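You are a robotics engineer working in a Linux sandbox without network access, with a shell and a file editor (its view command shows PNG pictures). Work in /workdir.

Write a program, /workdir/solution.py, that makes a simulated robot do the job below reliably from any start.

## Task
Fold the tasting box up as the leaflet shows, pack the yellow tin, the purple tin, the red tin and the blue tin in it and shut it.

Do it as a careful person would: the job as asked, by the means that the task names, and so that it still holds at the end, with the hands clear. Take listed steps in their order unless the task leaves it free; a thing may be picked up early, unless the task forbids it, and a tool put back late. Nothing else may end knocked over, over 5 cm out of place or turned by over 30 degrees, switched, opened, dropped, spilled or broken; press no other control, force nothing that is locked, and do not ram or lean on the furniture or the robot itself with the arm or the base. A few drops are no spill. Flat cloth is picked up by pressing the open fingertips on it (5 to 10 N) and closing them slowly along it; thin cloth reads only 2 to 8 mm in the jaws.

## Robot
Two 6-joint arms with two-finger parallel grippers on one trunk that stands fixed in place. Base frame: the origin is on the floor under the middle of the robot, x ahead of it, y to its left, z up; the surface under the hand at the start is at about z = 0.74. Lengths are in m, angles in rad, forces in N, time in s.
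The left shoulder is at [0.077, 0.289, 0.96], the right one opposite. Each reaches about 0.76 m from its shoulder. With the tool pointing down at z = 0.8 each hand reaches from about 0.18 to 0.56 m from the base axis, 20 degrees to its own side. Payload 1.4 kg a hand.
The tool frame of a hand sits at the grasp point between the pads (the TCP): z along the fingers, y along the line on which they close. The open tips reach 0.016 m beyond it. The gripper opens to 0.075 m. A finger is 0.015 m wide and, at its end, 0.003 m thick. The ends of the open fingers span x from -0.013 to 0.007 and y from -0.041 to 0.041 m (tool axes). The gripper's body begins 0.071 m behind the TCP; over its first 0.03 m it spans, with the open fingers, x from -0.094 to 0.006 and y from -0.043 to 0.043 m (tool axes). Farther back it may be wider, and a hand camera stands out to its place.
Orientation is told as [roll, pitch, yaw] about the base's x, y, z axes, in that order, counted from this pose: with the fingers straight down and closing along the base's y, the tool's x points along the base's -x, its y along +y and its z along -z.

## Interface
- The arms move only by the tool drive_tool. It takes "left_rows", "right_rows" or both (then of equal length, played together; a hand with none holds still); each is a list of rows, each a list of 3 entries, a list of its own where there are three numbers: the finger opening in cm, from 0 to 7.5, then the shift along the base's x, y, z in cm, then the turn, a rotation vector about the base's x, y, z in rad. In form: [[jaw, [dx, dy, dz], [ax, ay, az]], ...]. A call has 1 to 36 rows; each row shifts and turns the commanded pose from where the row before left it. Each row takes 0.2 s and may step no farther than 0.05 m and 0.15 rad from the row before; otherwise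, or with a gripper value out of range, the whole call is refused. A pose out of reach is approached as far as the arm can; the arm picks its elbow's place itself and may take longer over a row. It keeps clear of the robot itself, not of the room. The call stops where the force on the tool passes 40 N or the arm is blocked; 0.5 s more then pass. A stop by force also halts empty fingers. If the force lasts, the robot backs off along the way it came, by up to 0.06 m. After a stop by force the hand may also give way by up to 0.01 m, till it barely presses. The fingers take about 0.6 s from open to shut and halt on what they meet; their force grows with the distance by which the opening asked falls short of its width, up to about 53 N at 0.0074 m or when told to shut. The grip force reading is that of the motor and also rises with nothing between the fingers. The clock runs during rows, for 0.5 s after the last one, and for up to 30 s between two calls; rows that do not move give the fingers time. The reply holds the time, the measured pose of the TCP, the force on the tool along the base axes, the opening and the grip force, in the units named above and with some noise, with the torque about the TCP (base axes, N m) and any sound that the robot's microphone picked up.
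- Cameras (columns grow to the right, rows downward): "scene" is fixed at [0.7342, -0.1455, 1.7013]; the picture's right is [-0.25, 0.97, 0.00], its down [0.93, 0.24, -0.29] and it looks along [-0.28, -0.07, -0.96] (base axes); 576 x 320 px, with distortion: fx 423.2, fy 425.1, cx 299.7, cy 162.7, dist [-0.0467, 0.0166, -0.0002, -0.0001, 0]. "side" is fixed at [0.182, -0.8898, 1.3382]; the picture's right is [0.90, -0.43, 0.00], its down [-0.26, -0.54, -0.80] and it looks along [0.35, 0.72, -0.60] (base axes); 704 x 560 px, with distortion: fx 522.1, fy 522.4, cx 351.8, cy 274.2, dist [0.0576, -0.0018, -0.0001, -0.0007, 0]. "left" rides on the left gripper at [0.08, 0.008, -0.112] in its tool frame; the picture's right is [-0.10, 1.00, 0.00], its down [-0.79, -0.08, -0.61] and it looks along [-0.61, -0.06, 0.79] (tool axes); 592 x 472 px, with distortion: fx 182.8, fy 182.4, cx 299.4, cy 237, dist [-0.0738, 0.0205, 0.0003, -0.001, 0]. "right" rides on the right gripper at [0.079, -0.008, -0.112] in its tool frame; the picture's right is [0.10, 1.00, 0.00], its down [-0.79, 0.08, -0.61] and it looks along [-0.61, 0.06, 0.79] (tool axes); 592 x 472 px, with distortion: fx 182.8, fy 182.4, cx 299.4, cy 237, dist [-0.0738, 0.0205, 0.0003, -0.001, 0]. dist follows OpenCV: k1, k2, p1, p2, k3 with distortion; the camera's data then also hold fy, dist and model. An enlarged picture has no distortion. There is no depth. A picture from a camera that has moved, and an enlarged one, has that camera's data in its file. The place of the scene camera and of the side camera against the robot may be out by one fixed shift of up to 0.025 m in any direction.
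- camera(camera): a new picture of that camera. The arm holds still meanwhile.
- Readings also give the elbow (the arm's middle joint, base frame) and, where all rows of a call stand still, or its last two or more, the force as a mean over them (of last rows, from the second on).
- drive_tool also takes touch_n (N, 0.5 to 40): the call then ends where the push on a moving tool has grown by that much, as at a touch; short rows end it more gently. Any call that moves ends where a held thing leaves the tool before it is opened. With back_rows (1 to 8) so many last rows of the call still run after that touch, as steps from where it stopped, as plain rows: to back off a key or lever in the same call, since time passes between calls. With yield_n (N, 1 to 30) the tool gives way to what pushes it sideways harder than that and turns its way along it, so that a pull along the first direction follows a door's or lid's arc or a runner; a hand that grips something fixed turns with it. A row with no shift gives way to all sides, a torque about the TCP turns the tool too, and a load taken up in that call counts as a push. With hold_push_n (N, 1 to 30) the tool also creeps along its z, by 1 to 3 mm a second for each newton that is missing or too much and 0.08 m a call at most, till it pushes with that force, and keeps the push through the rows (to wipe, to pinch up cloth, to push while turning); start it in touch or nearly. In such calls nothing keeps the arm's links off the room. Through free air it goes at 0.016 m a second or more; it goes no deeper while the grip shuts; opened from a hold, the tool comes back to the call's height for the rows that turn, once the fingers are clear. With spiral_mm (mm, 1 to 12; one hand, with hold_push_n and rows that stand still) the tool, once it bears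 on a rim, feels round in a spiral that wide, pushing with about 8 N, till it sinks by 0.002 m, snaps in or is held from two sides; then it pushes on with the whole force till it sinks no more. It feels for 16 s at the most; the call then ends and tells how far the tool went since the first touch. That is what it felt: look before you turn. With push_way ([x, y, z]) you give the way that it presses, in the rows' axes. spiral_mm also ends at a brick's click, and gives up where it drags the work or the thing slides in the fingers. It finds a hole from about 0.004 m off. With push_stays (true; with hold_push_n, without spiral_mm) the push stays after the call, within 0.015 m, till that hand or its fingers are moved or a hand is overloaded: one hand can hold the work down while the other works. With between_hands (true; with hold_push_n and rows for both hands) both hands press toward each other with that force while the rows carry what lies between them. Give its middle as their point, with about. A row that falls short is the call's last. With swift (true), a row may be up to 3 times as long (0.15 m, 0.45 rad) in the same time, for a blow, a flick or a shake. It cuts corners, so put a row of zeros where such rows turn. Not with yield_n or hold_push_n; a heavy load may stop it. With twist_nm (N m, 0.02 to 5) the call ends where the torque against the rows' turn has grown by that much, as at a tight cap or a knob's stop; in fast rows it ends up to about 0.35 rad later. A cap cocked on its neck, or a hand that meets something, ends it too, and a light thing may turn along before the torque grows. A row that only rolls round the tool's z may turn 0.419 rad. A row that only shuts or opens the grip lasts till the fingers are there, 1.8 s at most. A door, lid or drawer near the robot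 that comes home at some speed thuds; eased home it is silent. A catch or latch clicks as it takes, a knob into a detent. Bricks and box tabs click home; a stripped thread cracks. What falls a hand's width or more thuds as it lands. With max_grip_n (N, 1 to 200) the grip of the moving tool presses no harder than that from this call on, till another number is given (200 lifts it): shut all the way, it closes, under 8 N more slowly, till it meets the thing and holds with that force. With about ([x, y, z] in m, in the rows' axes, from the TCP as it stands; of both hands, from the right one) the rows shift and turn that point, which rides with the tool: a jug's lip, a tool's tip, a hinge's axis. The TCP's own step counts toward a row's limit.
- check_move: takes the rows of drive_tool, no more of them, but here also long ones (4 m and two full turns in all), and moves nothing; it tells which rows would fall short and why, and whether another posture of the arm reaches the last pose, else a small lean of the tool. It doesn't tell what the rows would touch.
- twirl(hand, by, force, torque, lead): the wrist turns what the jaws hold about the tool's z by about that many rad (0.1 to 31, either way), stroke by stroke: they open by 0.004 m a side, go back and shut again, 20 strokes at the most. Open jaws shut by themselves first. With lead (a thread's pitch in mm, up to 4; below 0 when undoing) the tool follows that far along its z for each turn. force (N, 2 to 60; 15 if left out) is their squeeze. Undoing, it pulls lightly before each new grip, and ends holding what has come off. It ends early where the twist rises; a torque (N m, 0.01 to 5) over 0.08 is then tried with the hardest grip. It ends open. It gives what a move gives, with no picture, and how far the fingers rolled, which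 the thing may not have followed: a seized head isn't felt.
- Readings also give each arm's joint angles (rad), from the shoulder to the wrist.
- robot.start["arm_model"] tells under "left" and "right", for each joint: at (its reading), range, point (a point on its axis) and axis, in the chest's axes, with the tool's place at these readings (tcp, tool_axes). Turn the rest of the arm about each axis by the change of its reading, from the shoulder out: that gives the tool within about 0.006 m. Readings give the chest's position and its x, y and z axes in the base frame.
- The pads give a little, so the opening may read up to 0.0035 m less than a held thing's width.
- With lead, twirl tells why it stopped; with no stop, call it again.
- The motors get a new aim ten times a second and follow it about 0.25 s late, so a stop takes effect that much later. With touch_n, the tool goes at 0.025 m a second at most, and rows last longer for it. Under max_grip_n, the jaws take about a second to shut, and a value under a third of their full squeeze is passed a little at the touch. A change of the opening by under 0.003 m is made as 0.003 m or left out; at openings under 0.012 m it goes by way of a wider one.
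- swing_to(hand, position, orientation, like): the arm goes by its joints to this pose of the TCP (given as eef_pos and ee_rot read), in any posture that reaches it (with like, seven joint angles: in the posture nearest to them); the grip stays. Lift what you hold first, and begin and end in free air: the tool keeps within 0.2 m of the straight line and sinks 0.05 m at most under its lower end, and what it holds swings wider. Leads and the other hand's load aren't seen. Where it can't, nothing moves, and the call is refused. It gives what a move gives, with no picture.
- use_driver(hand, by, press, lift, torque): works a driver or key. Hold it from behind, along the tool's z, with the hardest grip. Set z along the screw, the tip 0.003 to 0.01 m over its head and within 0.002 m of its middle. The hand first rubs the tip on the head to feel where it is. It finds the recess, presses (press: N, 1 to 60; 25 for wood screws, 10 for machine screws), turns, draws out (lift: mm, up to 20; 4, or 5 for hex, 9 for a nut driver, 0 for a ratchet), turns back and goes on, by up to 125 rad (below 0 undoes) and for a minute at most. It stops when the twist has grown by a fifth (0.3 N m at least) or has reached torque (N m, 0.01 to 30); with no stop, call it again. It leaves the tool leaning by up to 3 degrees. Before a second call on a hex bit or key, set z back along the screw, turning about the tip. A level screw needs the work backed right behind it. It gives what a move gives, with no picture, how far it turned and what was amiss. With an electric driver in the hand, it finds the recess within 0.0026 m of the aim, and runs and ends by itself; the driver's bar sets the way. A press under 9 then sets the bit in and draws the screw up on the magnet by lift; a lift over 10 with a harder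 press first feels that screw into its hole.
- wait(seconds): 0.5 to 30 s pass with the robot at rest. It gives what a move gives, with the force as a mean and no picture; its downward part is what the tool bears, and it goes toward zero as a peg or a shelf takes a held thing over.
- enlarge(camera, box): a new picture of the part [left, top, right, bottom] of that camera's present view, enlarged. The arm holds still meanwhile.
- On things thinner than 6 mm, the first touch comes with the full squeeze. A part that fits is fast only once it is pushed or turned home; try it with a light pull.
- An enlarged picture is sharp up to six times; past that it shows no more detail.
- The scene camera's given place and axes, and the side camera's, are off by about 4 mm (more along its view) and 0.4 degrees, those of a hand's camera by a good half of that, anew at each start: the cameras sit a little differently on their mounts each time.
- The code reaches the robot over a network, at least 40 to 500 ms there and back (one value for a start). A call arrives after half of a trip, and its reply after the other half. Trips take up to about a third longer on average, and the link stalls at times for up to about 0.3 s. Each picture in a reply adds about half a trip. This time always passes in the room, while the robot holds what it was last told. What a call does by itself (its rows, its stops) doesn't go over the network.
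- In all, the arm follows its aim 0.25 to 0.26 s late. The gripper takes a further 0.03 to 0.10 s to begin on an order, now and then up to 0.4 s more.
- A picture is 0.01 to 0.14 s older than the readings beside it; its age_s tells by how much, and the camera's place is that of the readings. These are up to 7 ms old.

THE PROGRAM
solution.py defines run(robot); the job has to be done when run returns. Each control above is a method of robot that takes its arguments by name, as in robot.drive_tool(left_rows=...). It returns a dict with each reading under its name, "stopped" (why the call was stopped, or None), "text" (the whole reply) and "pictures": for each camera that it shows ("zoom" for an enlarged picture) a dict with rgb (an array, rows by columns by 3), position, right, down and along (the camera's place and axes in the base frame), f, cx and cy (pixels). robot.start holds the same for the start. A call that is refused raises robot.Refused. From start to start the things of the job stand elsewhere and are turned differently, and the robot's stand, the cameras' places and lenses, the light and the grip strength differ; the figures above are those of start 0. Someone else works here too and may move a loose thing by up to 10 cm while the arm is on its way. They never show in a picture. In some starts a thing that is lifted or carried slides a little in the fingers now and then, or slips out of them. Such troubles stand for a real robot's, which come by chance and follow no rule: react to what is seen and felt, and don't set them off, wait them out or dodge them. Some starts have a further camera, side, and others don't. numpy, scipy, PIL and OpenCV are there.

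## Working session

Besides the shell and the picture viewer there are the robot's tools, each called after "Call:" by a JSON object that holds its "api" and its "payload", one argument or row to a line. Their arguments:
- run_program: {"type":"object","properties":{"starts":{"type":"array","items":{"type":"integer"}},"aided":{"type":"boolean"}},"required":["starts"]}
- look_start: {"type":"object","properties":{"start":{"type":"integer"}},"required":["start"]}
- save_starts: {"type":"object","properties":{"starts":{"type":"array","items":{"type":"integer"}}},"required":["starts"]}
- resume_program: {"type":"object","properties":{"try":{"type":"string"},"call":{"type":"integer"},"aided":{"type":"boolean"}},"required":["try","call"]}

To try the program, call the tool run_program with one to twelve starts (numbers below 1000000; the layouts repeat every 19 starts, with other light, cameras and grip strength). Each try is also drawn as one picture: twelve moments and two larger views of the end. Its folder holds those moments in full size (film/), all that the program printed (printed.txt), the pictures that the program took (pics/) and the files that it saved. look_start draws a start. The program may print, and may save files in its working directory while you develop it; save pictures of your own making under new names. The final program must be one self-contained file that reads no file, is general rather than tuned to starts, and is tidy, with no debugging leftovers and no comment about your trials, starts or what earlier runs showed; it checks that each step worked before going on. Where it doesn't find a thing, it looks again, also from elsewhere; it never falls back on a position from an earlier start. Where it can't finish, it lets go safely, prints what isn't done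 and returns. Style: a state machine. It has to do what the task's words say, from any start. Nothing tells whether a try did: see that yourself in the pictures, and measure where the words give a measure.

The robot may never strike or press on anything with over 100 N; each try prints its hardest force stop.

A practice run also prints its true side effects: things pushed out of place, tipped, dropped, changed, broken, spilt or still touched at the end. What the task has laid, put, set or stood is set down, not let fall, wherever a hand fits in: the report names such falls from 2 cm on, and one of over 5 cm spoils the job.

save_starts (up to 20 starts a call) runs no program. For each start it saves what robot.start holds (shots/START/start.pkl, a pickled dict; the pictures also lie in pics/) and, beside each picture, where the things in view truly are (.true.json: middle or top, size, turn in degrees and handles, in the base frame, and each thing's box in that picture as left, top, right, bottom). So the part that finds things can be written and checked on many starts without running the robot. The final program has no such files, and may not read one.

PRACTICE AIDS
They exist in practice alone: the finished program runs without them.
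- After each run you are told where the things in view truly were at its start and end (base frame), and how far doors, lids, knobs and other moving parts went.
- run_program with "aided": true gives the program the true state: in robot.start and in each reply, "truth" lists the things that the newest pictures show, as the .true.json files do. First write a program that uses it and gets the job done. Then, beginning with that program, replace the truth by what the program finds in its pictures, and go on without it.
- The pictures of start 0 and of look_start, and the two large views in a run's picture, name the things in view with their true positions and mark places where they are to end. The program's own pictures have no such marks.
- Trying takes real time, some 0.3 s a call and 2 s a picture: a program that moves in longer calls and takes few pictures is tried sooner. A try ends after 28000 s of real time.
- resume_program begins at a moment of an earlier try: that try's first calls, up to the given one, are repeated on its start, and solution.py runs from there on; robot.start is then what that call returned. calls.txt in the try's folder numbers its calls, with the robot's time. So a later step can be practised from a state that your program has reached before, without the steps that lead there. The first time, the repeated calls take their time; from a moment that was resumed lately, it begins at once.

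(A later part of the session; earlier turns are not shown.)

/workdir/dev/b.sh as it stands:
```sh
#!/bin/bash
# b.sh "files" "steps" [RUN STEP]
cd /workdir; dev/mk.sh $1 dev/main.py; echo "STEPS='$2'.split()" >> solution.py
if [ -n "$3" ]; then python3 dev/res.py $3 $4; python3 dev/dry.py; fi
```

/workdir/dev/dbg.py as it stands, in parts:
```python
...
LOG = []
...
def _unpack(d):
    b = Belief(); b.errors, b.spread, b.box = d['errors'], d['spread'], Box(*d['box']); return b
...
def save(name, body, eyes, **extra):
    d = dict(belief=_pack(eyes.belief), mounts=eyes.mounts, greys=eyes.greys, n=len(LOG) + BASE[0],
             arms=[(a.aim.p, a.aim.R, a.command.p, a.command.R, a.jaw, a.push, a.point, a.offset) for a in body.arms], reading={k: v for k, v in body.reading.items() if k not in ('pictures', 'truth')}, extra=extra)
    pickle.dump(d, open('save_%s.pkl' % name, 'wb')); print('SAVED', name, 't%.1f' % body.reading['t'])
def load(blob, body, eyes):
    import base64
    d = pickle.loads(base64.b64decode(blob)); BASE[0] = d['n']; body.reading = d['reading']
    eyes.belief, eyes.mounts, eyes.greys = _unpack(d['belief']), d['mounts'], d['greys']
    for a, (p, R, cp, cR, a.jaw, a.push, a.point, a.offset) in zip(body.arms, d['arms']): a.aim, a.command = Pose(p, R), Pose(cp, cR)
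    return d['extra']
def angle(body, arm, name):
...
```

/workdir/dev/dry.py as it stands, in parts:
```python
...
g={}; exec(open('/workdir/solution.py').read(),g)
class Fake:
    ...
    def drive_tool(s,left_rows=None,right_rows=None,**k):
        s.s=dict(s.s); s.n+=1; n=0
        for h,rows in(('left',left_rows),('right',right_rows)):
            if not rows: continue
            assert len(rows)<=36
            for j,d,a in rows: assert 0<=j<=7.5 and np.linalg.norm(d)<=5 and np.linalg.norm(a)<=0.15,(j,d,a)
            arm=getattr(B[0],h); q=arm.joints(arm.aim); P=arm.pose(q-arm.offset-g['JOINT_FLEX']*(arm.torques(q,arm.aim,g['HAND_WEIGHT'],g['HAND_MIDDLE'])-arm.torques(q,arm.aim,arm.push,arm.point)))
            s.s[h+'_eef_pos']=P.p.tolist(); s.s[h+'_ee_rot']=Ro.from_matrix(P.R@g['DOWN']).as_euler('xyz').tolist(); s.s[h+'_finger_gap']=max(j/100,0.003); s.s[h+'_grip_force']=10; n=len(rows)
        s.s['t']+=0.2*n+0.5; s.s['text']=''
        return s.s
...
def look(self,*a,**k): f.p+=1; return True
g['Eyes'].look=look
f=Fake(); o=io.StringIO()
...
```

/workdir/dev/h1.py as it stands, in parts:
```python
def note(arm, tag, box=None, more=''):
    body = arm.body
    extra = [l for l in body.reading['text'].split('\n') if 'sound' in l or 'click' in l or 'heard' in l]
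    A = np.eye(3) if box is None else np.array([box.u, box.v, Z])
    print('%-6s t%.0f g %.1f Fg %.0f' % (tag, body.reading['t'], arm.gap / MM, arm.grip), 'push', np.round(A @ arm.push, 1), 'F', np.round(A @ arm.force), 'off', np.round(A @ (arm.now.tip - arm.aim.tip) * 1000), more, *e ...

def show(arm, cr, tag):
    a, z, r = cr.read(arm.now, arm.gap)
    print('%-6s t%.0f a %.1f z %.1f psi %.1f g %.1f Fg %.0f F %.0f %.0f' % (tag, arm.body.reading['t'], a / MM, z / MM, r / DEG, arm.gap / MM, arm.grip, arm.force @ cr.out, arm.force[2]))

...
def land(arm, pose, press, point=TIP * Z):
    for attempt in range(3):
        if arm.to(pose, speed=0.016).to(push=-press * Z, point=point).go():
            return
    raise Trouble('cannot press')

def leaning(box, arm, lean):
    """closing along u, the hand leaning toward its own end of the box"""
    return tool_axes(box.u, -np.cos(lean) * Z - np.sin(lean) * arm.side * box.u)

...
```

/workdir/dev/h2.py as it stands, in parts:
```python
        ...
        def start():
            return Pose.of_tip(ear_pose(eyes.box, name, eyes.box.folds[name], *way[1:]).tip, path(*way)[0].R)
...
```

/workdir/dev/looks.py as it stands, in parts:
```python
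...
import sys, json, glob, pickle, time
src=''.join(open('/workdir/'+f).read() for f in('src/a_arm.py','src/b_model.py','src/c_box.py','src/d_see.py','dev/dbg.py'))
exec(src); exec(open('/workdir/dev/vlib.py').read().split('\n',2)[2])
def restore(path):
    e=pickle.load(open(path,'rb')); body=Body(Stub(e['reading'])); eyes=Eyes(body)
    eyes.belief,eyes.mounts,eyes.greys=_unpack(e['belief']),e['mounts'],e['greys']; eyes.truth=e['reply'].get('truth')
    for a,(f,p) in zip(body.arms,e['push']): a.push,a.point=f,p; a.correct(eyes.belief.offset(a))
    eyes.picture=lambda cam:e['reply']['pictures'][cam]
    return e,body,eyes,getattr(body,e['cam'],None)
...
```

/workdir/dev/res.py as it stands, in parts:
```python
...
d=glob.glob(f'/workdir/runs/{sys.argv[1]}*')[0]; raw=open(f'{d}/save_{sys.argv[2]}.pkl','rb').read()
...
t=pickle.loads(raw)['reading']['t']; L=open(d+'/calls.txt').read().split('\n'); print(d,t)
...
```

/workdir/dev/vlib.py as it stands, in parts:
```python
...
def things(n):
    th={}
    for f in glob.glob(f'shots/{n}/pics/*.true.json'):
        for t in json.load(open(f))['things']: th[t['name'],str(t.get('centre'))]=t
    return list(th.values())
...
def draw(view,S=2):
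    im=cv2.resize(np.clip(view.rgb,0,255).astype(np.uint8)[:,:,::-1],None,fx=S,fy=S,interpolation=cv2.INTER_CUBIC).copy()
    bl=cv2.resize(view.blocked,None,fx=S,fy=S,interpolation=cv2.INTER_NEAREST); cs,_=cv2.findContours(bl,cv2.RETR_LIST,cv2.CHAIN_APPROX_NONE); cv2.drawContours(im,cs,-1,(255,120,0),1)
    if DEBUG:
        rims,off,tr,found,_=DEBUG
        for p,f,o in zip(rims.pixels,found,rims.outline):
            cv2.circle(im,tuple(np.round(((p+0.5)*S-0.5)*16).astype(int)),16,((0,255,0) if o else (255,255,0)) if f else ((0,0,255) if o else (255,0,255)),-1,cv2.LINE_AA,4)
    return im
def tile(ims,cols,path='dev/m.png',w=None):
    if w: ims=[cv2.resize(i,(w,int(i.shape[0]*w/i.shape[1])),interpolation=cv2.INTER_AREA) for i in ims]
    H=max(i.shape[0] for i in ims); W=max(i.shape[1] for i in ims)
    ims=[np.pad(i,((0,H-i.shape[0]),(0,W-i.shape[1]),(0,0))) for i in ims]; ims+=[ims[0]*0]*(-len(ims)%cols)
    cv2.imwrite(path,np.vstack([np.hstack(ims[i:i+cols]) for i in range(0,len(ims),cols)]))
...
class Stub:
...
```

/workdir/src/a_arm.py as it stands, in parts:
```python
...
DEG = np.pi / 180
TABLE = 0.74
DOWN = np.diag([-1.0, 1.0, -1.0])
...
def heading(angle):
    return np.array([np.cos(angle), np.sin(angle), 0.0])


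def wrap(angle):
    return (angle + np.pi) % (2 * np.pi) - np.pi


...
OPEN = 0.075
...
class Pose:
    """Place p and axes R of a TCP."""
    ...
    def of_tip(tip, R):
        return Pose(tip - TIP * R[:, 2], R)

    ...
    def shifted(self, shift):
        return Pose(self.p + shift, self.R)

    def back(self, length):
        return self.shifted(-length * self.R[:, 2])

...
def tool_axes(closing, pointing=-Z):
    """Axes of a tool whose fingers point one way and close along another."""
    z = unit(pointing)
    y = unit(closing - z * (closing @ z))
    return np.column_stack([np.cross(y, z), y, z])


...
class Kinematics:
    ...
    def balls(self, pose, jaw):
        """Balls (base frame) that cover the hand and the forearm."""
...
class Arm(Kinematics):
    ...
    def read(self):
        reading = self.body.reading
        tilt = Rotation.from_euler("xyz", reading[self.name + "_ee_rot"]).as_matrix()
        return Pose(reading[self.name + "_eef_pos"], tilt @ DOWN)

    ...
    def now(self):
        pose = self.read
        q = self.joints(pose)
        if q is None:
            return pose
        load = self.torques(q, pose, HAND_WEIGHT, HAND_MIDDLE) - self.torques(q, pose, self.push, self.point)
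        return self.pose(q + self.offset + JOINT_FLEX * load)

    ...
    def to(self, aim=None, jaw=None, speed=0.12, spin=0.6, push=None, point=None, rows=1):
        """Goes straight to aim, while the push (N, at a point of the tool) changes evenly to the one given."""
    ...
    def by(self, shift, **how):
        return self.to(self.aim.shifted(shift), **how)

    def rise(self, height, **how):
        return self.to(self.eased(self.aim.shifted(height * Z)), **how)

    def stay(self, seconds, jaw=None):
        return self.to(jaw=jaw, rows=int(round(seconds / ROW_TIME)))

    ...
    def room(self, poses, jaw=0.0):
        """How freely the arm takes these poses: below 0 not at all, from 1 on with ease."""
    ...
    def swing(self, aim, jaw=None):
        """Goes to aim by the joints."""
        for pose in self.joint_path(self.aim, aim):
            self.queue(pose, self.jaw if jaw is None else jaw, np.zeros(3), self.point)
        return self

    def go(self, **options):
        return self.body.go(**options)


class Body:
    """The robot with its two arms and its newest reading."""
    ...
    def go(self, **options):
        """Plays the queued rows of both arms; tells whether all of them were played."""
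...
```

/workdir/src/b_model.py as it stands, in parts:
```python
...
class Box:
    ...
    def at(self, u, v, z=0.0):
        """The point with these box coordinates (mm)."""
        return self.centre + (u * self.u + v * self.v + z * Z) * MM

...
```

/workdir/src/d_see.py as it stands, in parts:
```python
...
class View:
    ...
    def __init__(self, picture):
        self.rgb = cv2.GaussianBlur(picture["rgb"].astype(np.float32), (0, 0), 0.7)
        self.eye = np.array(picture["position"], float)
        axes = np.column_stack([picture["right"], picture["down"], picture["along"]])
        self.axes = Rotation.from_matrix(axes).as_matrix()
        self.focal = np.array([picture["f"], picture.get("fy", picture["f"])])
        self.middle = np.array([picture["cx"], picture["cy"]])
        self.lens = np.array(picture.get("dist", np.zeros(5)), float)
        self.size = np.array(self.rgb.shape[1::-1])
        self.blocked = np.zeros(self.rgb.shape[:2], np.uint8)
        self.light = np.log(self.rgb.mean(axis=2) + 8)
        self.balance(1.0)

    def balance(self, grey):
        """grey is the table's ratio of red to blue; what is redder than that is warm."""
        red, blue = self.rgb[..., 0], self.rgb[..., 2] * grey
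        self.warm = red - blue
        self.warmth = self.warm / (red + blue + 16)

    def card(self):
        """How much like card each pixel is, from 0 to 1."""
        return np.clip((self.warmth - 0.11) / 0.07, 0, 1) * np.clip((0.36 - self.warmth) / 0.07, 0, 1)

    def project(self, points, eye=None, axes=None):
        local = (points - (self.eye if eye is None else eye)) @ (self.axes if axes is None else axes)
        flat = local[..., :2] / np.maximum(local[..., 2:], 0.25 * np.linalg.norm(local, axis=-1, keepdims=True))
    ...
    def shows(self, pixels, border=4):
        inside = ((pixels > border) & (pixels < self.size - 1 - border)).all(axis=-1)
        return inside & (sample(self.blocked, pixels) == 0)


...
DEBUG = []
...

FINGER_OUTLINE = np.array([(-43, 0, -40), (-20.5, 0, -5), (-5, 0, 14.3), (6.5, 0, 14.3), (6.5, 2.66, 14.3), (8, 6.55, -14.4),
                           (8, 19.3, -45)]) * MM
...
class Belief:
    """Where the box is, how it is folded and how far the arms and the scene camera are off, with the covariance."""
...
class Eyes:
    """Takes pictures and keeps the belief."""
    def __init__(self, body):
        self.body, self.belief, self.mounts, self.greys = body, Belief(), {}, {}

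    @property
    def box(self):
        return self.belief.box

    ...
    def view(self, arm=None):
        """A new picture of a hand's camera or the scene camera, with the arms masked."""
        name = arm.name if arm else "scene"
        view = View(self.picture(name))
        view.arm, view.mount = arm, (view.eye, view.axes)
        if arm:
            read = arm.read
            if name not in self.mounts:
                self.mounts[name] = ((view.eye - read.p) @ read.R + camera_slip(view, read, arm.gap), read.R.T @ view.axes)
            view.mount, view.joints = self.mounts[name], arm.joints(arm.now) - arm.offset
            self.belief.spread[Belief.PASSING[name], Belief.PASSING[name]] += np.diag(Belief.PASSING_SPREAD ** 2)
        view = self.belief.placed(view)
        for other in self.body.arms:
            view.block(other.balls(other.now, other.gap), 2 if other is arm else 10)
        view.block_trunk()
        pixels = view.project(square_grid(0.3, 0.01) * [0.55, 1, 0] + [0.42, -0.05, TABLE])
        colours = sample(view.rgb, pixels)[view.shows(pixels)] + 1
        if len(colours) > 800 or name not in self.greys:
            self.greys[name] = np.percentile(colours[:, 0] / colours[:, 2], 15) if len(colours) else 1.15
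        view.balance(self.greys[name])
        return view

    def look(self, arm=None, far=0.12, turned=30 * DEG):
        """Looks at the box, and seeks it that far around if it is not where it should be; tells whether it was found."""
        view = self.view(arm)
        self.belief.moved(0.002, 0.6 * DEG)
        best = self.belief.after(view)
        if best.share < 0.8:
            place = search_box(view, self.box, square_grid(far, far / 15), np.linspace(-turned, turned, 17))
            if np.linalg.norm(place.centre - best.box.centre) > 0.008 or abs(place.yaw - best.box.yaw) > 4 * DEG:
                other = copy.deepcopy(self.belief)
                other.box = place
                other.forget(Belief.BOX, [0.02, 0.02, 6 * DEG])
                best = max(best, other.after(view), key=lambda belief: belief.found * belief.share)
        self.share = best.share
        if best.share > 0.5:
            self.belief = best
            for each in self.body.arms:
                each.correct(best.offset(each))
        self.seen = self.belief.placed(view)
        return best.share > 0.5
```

```bash
cd /workdir && python3 - <<'EOF'
s=open('src/d_see.py').read()
s=s.replace('''        self.light = np.log(self.rgb.mean(axis=2) + 8)
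        self.balance(1.0)

    def balance(self, grey):
        """grey is the table's ratio of red to blue; what is redder than that is warm."""
        red, blue = self.rgb[..., 0], self.rgb[..., 2] * grey
        self.warm = red - blue
        self.warmth = self.warm / (red + blue + 16)
''','''        self.light = np.log(self.rgb.mean(axis=2) + 8)

    def balance(self, grey):
        """grey is the table's colour; what is redder than that is warm."""
        self.even = (self.rgb * (grey[0] / grey)).astype(np.float32)
        red, blue = self.even[..., 0], self.even[..., 2]
        self.warm = red - blue
        self.warmth = self.warm / (red + blue + 16)

    def ground(self, pixels, height=TABLE):
        """The points at this height that the pixels show."""
        flat = cv2.undistortPoints(((pixels - self.middle) / self.focal).reshape(-1, 1, 2), np.eye(3), self.lens)[:, 0]
        rays = np.c_[flat, np.ones(len(flat))] @ self.axes.T
        return self.eye + rays * (height - self.eye[2]) / np.minimum(rays[:, 2:], -0.05)
''')
s=s.replace('''        if len(colours) > 800 or name not in self.greys:
            self.greys[name] = np.percentile(colours[:, 0] / colours[:, 2], 15) if len(colours) else 1.15
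        view.balance(self.greys[name])''','''        if len(colours) > (800 if name in self.greys else 50):
            ranked = colours[np.argsort(colours[:, 0] / colours[:, 2])]
            self.greys[name] = np.median(ranked[len(ranked) // 10:len(ranked) // 5], axis=0)
        view.balance(self.greys.get(name, np.array([1.15, 1.08, 1.0])))''')
s=s.replace('''FINGER_OUTLINE =''','''TINS = {"yellow": (43, 7, 0.48), "purple": (283, 22, 0.2), "red": (6, 11, 0.38), "blue": (219, 18, 0.25)}
TIN_RADIUS, TIN_HEIGHT = 0.024, 0.033
RING = np.array([heading(angle) for angle in np.arange(24) * np.pi / 12])


def find_tin(view, colour, floor=TABLE):
    """Where the foot of a tin stands and how much of its outline bears that out, from 0 to 1."""
    hue, spread, least = TINS[colour]
    hsv = cv2.cvtColor(view.even, cv2.COLOR_RGB2HSV)
    mask = (np.abs(wrap((hsv[..., 0] - hue) * DEG)) < spread * DEG) & (hsv[..., 1] > least) & (hsv[..., 1] * hsv[..., 2] > 10)
    mask = cv2.morphologyEx(mask.astype(np.uint8), cv2.MORPH_OPEN, np.ones((2, 2), np.uint8), anchor=(0, 0)) & mask
    count, labels = cv2.connectedComponents(cv2.dilate(mask, np.ones((5, 5), np.uint8)))
    shape, best = np.vstack([TIN_RADIUS * RING, 0.96 * TIN_RADIUS * RING + TIN_HEIGHT * Z]), (None, 0.0)
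    for label in np.argsort(-np.bincount(labels[mask > 0], minlength=count))[:4]:
        pixels = np.argwhere((labels == label) & (mask > 0))[:, ::-1]
        if len(pixels) < 15:
            break
        ends = pixels[(pixels @ RING[:, :2].T).argmax(axis=0)]
        shown, reach = view.shows(ends + 2 * RING[:, :2], 1), np.sum(ends * RING[:, :2], axis=1) + 0.3
        first = view.ground(pixels.mean(axis=0), floor + TIN_HEIGHT / 2)[0] - TIN_HEIGHT / 2 * Z
        size = np.sqrt(cv2.contourArea(cv2.convexHull(view.project(first + shape).astype(np.float32))))
        if shown.sum() < 10 or not 0.25 < len(pixels) / size ** 2 < 1.6 or not 0.1 < first[0] < 0.85 or abs(first[1]) > 0.6:
            continue

        def misses(shift):
            return ((view.project(first + shape + [*shift, 0]) @ RING[:, :2].T).max(axis=0) - reach)[shown] / (1.2 + 0.05 * size)

        fit = least_squares(misses, [0, 0], loss="soft_l1", x_scale=0.01)
        share = np.sum(np.abs(fit.fun) < 1) / len(RING)
        if share > best[1]:
            best = (first + [*fit.x, 0], share)
    return best


FINGER_OUTLINE =''',1)
open('src/d_see.py','w').write(s)
s=open('dev/dbg.py').read()
s=s.replace("eyes.belief, eyes.mounts, eyes.greys = _unpack(d['belief']), d['mounts'], d['greys']","eyes.belief, eyes.mounts, eyes.greys = _unpack(d['belief']), d['mounts'], {k: g if np.ndim(g) else np.array([g, g ** 0.55, 1]) for k, g in d['greys'].items()}")
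open('dev/dbg.py','w').write(s)
EOF
cat > dev/t2.py <<'EOF'
exec(open('/workdir/dev/vlib.py').read())
for s in range(19):
    st=pickle.load(open(f'shots/{s}/start.pkl','rb')); T=np.array([t['centre'] for t in things(s) if t['name']=='tin'])
    body=Body(Stub(st)); eyes=Eyes(body); eyes.picture=lambda c:st['pictures'][c]; out=''
    for arm in (None,body.left):
        v=eyes.view(arm); out+=' |'
        for c in TINS:
            p,q=find_tin(v,c)
            if p is None: out+=' '+c[0]+'-'; continue
            e=(p-T)[:,:2]; e=e[np.linalg.norm(e,axis=1).argmin()]*1000; out+=' %s%.1f(%.0f,%.0f)'%(c[0],q,*e)
    print(s,out)
EOF
python3 dev/t2.py
```

```text
0  | y1.0(-15,-14) p0.6(-16,-11) r- b0.8(-18,-12) | y1.0(4,-11) p1.0(11,-17) r0.9(3,-8) b0.9(6,-18)
1  | y1.0(-19,-5) p0.8(-23,-5) r1.0(-22,-5) b1.0(-18,-3) | y1.0(4,-1) p0.9(5,-19) r1.0(0,-12) b1.0(-7,5)
2  | y1.0(-20,5) p0.4(-14,8) r1.0(-12,6) b0.8(-17,3) | y0.6(-5,1) p0.5(-3,-0) r0.6(-2,1) b0.5(-13,-1)
3  | y0.4(-24,-10) p- r- b1.0(-21,-15) | y0.8(-14,-11) p0.9(-10,-6) r0.9(-11,-1) b1.0(-7,0)
4  | y0.6(-6,17) p0.8(-8,15) r1.0(-4,10) b1.0(-6,13) | y0.9(-15,4) p0.9(-19,5) r- b0.9(-28,6)
5  | y1.0(-19,-6) p0.4(-20,-5) r0.5(-15,-8) b0.4(-21,-9) | y1.0(-2,1) p0.2(1,-3) r0.8(-0,2) b1.0(-4,2)
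6  | y0.7(23,16) p0.2(35,19) r1.0(24,14) b- | y1.0(10,-15) p1.0(16,-25) r0.5(16,-15) b1.0(7,-18)
7  | y1.0(-10,-3) p0.6(-14,-2) r0.8(-9,-4) b0.3(-12,-0) | y- p1.0(13,5) r0.5(9,3) b-
8  | y- p1.0(-2,-11) r- b0.6(-7,-12) | y1.0(4,10) p0.9(10,10) r0.5(2,8) b0.7(-2,-0)
9  | y0.4(-20,-1) p0.9(-21,1) r1.0(-18,1) b0.5(-21,5) | y1.0(4,-15) p1.0(3,-20) r1.0(11,-33) b1.0(6,-25)
10  | y- p- r- b0.9(-14,8) | y0.8(-10,-4) p0.9(-1,0) r0.6(6,-3) b1.0(-7,0)
11  | y0.9(-18,37) p0.5(-18,43) r0.9(-10,33) b0.9(-14,41) | y0.9(-5,-12) p1.0(-10,-14) r1.0(-17,-19) b0.5(-11,-14)
12  | y0.9(10,-4) p- r1.0(12,-7) b1.0(10,-5) | y0.7(10,8) p1.0(5,14) r1.0(17,10) b1.0(11,10)
13  | y1.0(16,4) p- r- b0.8(15,1) | y0.5(-9,3) p1.0(-14,6) r0.9(-9,1) b0.1(3,-9)
14  | y0.9(1,-17) p0.4(-1,-14) r1.0(3,-18) b0.8(1,-13) | y1.0(3,8) p0.9(3,-1) r0.5(12,-5) b1.0(2,-13)
15  | y1.0(7,7) p0.5(2,11) r0.7(4,5) b1.0(7,8) | y1.0(-3,3) p1.0(-6,5) r0.7(-8,5) b0.7(-4,9)
16  | y1.0(-14,19) p0.8(-15,17) r1.0(-16,19) b1.0(-16,18) | y1.0(-23,-22) p0.2(-10,-12) r1.0(-14,-23) b1.0(-17,-20)
17  | y- p- r1.0(-11,20) b1.0(-11,20) | y0.8(9,-15) p0.8(14,-20) r1.0(17,-16) b1.0(26,-17)
18  | y1.0(-20,2) p1.0(-19,2) r0.5(-22,5) b0.8(-21,0) | y0.7(-7,-18) p1.0(-0,-7) r1.0(-0,-18) b1.0(13,-22)
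```

```bash
cd /workdir && python3 - <<'EOF'
s=open('src/d_see.py').read()
s=s.replace('''        self.body, self.belief, self.mounts, self.greys = body, Belief(), {}, {}
''','''        self.body, self.belief, self.mounts, self.greys = body, Belief(), {}, {}
        self.tins = {}
''')
s=s.replace('''    def look(self, arm=None, far=0.12, turned=30 * DEG):''','''    def spot_tins(self, view, colours, least=0.5):
        """Notes where a view shows these tins; gives those that it does show."""
        found = {colour: find_tin(view, colour) for colour in colours}
        found = {colour: place for colour, (place, share) in found.items() if share >= least}
        self.tins.update(found)
        return found

    def look(self, arm=None, far=0.12, turned=30 * DEG):''')
open('src/d_see.py','w').write(s)
s=open('dev/dbg.py').read()
s=s.replace("greys=eyes.greys, n=len(LOG)","greys=eyes.greys, tins=eyes.tins, n=len(LOG)")
s=s.replace("    return d['extra']","    eyes.tins = d.get('tins', {})\n    return d['extra']")
open('dev/dbg.py','w').write(s)
s=open('dev/dry.py').read()
s=s.replace("g['Eyes'].look=look","g['Eyes'].look=look; g['Eyes'].view=lambda s,a=None:look(s); g['Eyes'].spot_tins=lambda s,v,c,l=0:{k:s.tins.setdefault(k,np.array(dict(yellow=(.63,.222,.74),purple=(.432,.213,.74),red=(.398,.382,.74),blue=(.54,.317,.74))[k])) for k in c}")
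s=s.replace("s.s[h+'_finger_gap']=max(j/100,0.003)","s.s[h+'_finger_gap']=max(j/100,0.047 if k.get('max_grip_n')==31 else 0.003)")
open('dev/dry.py','w').write(s)
EOF
cat > dev/h4.py <<'EOF'
def gap_to_tins(balls, places):
    least = np.inf
    for place in places:
        beside = np.maximum(np.linalg.norm(balls[:, :2] - place[:2], axis=1) - TIN_RADIUS, 0)
        least = min(least, (np.hypot(beside, np.maximum(balls[:, 2] - place[2] - TIN_HEIGHT, 0)) - balls[:, 3]).min())
    return least

def tin_hold(arm, place, yaw, lean):
    """The pose of a hand round a tin; yaw counts from the arm's plane, and the hand leans back toward the arm."""
    ahead = heading(np.arctan2(*(place - arm.root)[1::-1]) + yaw)
    R = tool_axes(np.cross(Z, ahead), np.sin(lean) * ahead - np.cos(lean) * Z)
    return Pose.of_tip(place + 0.02 * Z + 0.009 * R[:, 2], R)

def best_hold(arm, eyes, colour, place, lean, jaw):
    others = [each for name, each in eyes.tins.items() if name != colour]
    def merit(yaw):
        pose = tin_hold(arm, place, yaw, lean); balls = arm.balls(pose, jaw)
        gap = min(gap_to_tins(balls, others), eyes.box.gap(balls))
        return min(1, arm.room([pose, pose.shifted(0.075 * Z)], jaw), gap / 0.012) - 0.05 * abs(yaw)
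    return max((merit(yaw), yaw) for yaw in np.arange(-90, 91, 10) * DEG)

def carry(body, eyes, colour, goal):
    L = body.left; box = eyes.box; narrow = 0.058
    def plan(lean):
        return best_hold(L, eyes, colour, eyes.tins[colour], lean, OPEN), best_hold(L, eyes, colour, goal(), lean, narrow), lean
    (m1, yaw), (m2, last), lean = max((plan(lean) for lean in np.arange(0, 51, 5) * DEG), key=lambda p: min(p[0][0], p[1][0]) - 0.3 * p[2])
    print(colour, eyes.tins[colour], 'merits %.1f %.1f yaws %.0f %.0f lean %.0f' % (m1, m2, yaw / DEG, last / DEG, lean / DEG))
    def grasp(): return tin_hold(L, eyes.tins[colour], yaw, lean)
    L.swing(grasp().shifted(0.075 * Z), jaw=OPEN).to(grasp().shifted(0.04 * Z)).stay(0.4).go(max_grip_n=200)
    print('   spotted', eyes.spot_tins(eyes.view(L), [colour]), [t['centre'] for t in getattr(eyes, 'truth', None) or [] if t['name'] == 'tin'])
    L.to(grasp().shifted(0.035 * Z), rows=2).to(grasp(), speed=0.05).go(); note(L, 'round')
    L.stay(1.2, jaw=0).go(max_grip_n=31); note(L, 'held')
    held = Pose(L.now.p + (L.aim.p - L.now.p) * [1, 1, 0], L.aim.R); low = (L.now.tip - grasp().tip)[2]
    def drop(): return tin_hold(L, goal(), last, lean).shifted(low * Z)
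    L.by(0.07 * Z, speed=0.08).swing(drop().shifted(0.067 * Z)).stay(0.4).go(max_grip_n=31); note(L, 'over')
    eyes.look(L)
    L.to(drop().shifted(0.06 * Z), rows=2).to(drop().shifted(0.009 * Z), speed=0.06).go(); note(L, 'low')
    land(L, drop(), 3); note(L, 'down')
    L.to(push=0, jaw=narrow, rows=3).by(0.075 * Z, speed=0.07).go(max_grip_n=200)
    eyes.tins[colour] = goal()

SPOTS = {'yellow': (-33, -33), 'purple': (-33, 33), 'red': (29, -33), 'blue': (29, 33)}
def pack(body, eyes):
    L, R = body.arms
    R.to(push=0).to(R.aim.back(0.02)).rise(0.08).swing(Pose([0.33, -0.3, 0.90], DOWN), jaw=OPEN); L.swing(Pose([0.25, 0.1, 0.9], DOWN)).go(max_grip_n=200)
    print(eyes.spot_tins(eyes.view(), TINS)); print(eyes.spot_tins(eyes.view(L), TINS))
    for colour, spot in SPOTS.items():
        carry(body, eyes, colour, lambda: eyes.box.at(*spot, 3))
    L.swing(Pose.of_tip(eyes.box.at(130, 0, 110), leaning(eyes.box, L, 15 * DEG))).go(); eyes.look(L)
EOF
dev/b.sh "dev/h1.py dev/h2.py dev/h3.py dev/h4.py" "home pack" 045 home | cut -c1-170 | grep -v '^\(round\|held\|over\|low\)'
```

```text
/workdir/runs/045_start7 349.2
167 349.2 s drive_tool
168 349.4 s camera
169 349.8 s camera
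{'yellow': array([0.63 , 0.222, 0.74 ]), 'purple': array([0.432, 0.213, 0.74 ]), 'red': array([0.398, 0.382, 0.74 ]), 'blue': array([0.54 , 0.317, 0.74 ])}
{'yellow': array([0.63 , 0.222, 0.74 ]), 'purple': array([0.432, 0.213, 0.74 ]), 'red': array([0.398, 0.382, 0.74 ]), 'blue': array([0.54 , 0.317, 0.74 ])}
yellow [0.63  0.222 0.74 ] merits 1.0 0.8 yaws 0 10 lean 30
   spotted {'yellow': array([0.63 , 0.222, 0.74 ])} []
purple [0.432 0.213 0.74 ] merits 1.0 0.9 yaws 0 70 lean 0
   spotted {'purple': array([0.432, 0.213, 0.74 ])} []
red [0.398 0.382 0.74 ] merits 1.0 0.5 yaws 0 -70 lean 0
   spotted {'red': array([0.398, 0.382, 0.74 ])} []
blue [0.54  0.317 0.74 ] merits 1.0 0.5 yaws 0 -10 lean 15
   spotted {'blue': array([0.54 , 0.317, 0.74 ])} []
SAVED pack t428.4

dry: calls 30 pics 11 t 428
```

Call:
{"api": "resume_program", "payload": {
  "try": "045_start7",
  "call": 169,
  "aided": true
}}

```text
start 7: the program ran to its end; ended at 446 s after 41 calls; force stops 0; side effects: none; picture: runs/046_start7/film.png
truly, at the start (base frame, m): tasting box middle [0.398, -0.071, 0.741], turned 160.0 degrees; tin middle [0.63, 0.222, 0.756], turned 114.0 degrees; tasting box inside top [0.397, -0.072, 0.743], turned 160.0 degrees; tin middle [0.432, 0.213, 0.756], turned -101.0 degrees; tin middle [0.398, 0.382, 0.756], turned 32.0 degrees; tin middle [0.54, 0.317, 0.756], turned -172.0 degrees; tasting box right side middle [0.297, -0.034, 0.741], turned to -0.0 degrees (shut 90.0, open 0.0); tasting box right back ear middle [0.261, -0.134, 0.741], turned to 0.0 degrees (shut 90.0, open 0.0); tasting box right front ear middle [0.334, 0.067, 0.741], turned to -0.0 degrees (shut 90.0, open 0.0); tasting box back wall middle [0.361, -0.171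, 0.741], turned to -0.0 degrees (shut 90.0, open 0.0); tasting box front wall middle [0.434, 0.03, 0.741], turned to -0.0 degrees (shut 90.0, open 0.0); tasting box right lid wing middle [0.235, -0.237, 0.741], turned to 0.0 degrees (shut 90.0, open 0.0); tasting box wall top middle [0.444, 0.056, 0.741], turned to -0.0 degrees (shut 90.0, open 0.0); tasting box inner wall middle [0.453, 0.083, 0.741], turned to -0.0 degrees (shut 90.0, open 0.0); tasting box lid middle [0.327, -0.267, 0.741], turned to -0.0 degrees (shut 90.0, open 0.0); tasting box left side middle [0.498, -0.107, 0.741], turned to -0.0 degrees (shut 90.0, open 0.0)
truly, at the end (base frame, m): tasting box middle [0.363, -0.082, 0.741], turned 174.0 degrees; tin middle [0.39, -0.114, 0.759], turned 81.0 degrees; tasting box inside top [0.363, -0.083, 0.743], turned 174.0 degrees; tin middle [0.327, -0.113, 0.759], turned -76.0 degrees; tin middle [0.395, -0.06, 0.759], turned 61.0 degrees; tin middle [0.335, -0.049, 0.759], turned 134.0 degrees; tasting box wall top middle [0.371, -0.004, 0.791], turned to 93.3 degrees (shut 90.0, open 0.0); tasting box front wall middle [0.371, 0.0, 0.767], turned to 89.5 degrees (shut 90.0, open 0.0); tasting box inner wall middle [0.371, -0.007, 0.766], turned to 85.8 degrees (shut 90.0, open 0.0); tasting box right front ear middle [0.319, 0.002, 0.766], turned to 89.6 degrees (shut 90.0, open 0.0); tasting box left side middle [0.444, -0.09, 0.767], turned to 90.0 degrees (shut 90.0, open 0.0); tasting box right side middle [0.282, -0.073, 0.767], turned to 90.1 degrees (shut 90.0, open 0.0); tasting box left back ear middle [0.407, -0.168, 0.766], turned to 84.7 degrees (shut 90.0, open 0.0); tasting box lid middle [0.341, -0.289, 0.742], turned to -0.0 degrees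 (shut 90.0, open 0.0); tasting box right back ear middle [0.301, -0.157, 0.766], turned to 84.2 degrees (shut 90.0, open 0.0); tasting box back wall middle [0.351, -0.188, 0.742], turned to 0.0 degrees (shut 90.0, open 0.0)
truly, parts that move: tasting box right side turns from 90 (shut) to 0 (open) degrees: -0 at the start, -0 to 90.1 on the way, 90.1 at the end; tasting box right back ear turns from 90 (shut) to 0 (open) degrees: 0 at the start, 0 to 84.2 on the way, 84.2 at the end; tasting box right front ear turns from 90 (shut) to 0 (open) degrees: -0 at the start, -0 to 89.6 on the way, 89.6 at the end; tasting box back wall turns from 90 (shut) to 0 (open) degrees: -0 at the start, -0 to -0 on the way, 0 at the end; tasting box front wall turns from 90 (shut) to 0 (open) degrees: -0 at the start, -0 to 89.7 on the way, 89.5 at the end; tasting box right lid wing turns from 90 (shut) to 0 (open) degrees: 0 at the start, 0 to 0 on the way, 0 at the end; tasting box wall top turns from 90 (shut) to 0 (open) degrees: -0 at the start, -0 to 95 on the way, 93.3 at the end; tasting box inner wall turns from 90 (shut) to 0 (open) degrees: -0 at the start, -0 to 104.4 on the way, 85.8 at the end

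{}
yellow [0.624 0.222 0.74 ] merits 1.0 0.8 yaws 0 10 lean 30
   spotted {} [[0.63, 0.222, 0.756], [0.432, 0.213, 0.756], [0.398, 0.382, 0.756], [0.54, 0.317, 0.756]]
round  t361 g 74.8 Fg 0 push [0. 0. 0.] F [1. 0. 1.] off [ 1. -1.  4.] 
held   t364 g 46.2 Fg 32 push [0. 0. 0.] F [ 0. -1.  1.] off [-1.  0.  1.] 
over   t370 g 46.2 Fg 32 push [0. 0. 0.] F [ 1. -2.  1.] off [-1.  3. -7.] 
  look30 l q0.80 0.358 -0.080 84 err -5 2 0 tilt 0 
low    t372 g 46.2 Fg 32 push [0. 0. 0.] F [-0.  0. -0.] off [-0.  1.  2.] 
down   t374 g 46.2 Fg 32 push [ 0.  0. -3.] F [ 1. -1.  3.] off [-2.  3. -2.] 
purple [0.423 0.214 0.74 ] merits 1.0 0.9 yaws 0 70 lean 0
   spotted {'purple': array([0.424, 0.218, 0.74 ])} [[0.39, -0.114, 0.759], [0.432, 0.213, 0.756], [0.398, 0.382, 0.756], [0.54, 0.317, 0.756]]
round  t383 g 75.1 Fg 0 push [0. 0. 0.] F [ 4. -0. -0.] off [ 2. -1.  4.] 
held   t386 g 47.0 Fg 27 push [0. 0. 0.] F [ 1. -1. -0.] off [ 0. -0.  1.] 
over   t391 g 47.0 Fg 27 push [0. 0. 0.] F [-1.  2. -0.] off [-0. -2. -0.] 
  look32 l q0.99 0.358 -0.079 84 err -5 3 -0 tilt 0 
low    t394 g 47.0 Fg 27 push [0. 0. 0.] F [ 2. -2.  0.] off [-1. -2.  2.] 
down   t395 g 47.0 Fg 27 push [ 0.  0. -3.] F [ 2. -2.  4.] off [-1. -1.  3.] 
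red [0.393 0.381 0.74 ] merits 1.0 0.6 yaws 0 90 lean 30
   spotted {} [[0.39, -0.114, 0.759], [0.327, -0.113, 0.759], [0.398, 0.382, 0.756], [0.54, 0.317, 0.756]]
round  t406 g 74.8 Fg 0 push [0. 0. 0.] F [ 1. -0.  0.] off [-1. -1.  2.] 
held   t409 g 46.7 Fg 27 push [0. 0. 0.] F [ 0. -0. -0.] off [-1. -1.  1.] 
over   t414 g 46.7 Fg 27 push [0. 0. 0.] F [-1.  1. -1.] off [-1. -2. -0.] 
  look34 l q0.84 0.359 -0.077 84 err -4 5 -0 tilt 0 
low    t417 g 46.7 Fg 28 push [0. 0. 0.] F [-1.  1. -0.] off [-2. -1.  2.] 
down   t418 g 46.7 Fg 27 push [ 0.  0. -3.] F [-0. -1.  4.] off [-2. -1.  1.] 
blue [0.532 0.32  0.74 ] merits 1.0 0.5 yaws 0 0 lean 15
   spotted {} [[0.39, -0.114, 0.759], [0.327, -0.113, 0.759], [0.395, -0.06, 0.759], [0.54, 0.317, 0.756]]
round  t429 g 74.8 Fg 0 push [0. 0. 0.] F [-2. -1.  1.] off [ 1. -0.  3.] 
held   t432 g 46.7 Fg 32 push [0. 0. 0.] F [ 1. -0.  0.] off [-0. -0.  1.] 
over   t436 g 46.7 Fg 33 push [0. 0. 0.] F [ 1. -1. -1.] off [-2.  2. -4.] 
  look36 l q0.90 0.359 -0.079 84 err -4 3 -0 tilt 0 
low    t439 g 46.7 Fg 32 push [0. 0. 0.] F [0. 0. 1.] off [-0.  1.  2.] 
down   t441 g 46.7 Fg 32 push [ 0.  0. -3.] F [ 0. -2.  4.] off [0. 0. 3.] 
  look37 l q0.85 0.358 -0.079 84 err -5 3 0 tilt 0 
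SAVED pack t445.9
```

```bash
cd /workdir && cat > dev/t3.py <<'EOF'
import sys; A=sys.argv[1:]; sys.argv=['x']; __name__='x'
exec(open('/workdir/dev/looks.py').read())
d=glob.glob(f'/workdir/runs/{A[0]}*')[0]; ims=[]
for n in A[1:]:
    e,body,eyes,arm=restore(f'{d}/look{int(n):03d}.pkl'); v=eyes.view(arm); DEBUG.clear(); im=draw(v,1)
    for c in TINS:
        p,q=find_tin(v,c); print(n,c,p,round(q,2),end='; ')
        if p is not None: cv2.polylines(im,[cv2.convexHull(np.round(v.project(p+np.vstack([TIN_RADIUS*RING,TIN_RADIUS*RING+TIN_HEIGHT*Z]))).astype(np.int32))],True,(0,255,0))
    print(); ims.append(im[:380])
tile(ims,2)
EOF
python3 dev/t3.py 046 27 29 33 35
```

```text
27 yellow [0.624 0.222 0.74 ] 1.0; 27 purple [0.423 0.214 0.74 ] 0.71; 27 red [0.393 0.381 0.74 ] 0.83; 27 blue [0.532 0.32  0.74 ] 0.88; 
29 yellow [0.658 0.222 0.74 ] 0.42; 29 purple None 0.0; 29 red None 0.0; 29 blue None 0.0; 
33 yellow None 0.0; 33 purple None 0.0; 33 red [0.418 0.396 0.74 ] 0.46; 33 blue None 0.0; 
35 yellow None 0.0; 35 purple None 0.0; 35 red None 0.0; 35 blue [0.549 0.322 0.74 ] 0.46; 
```

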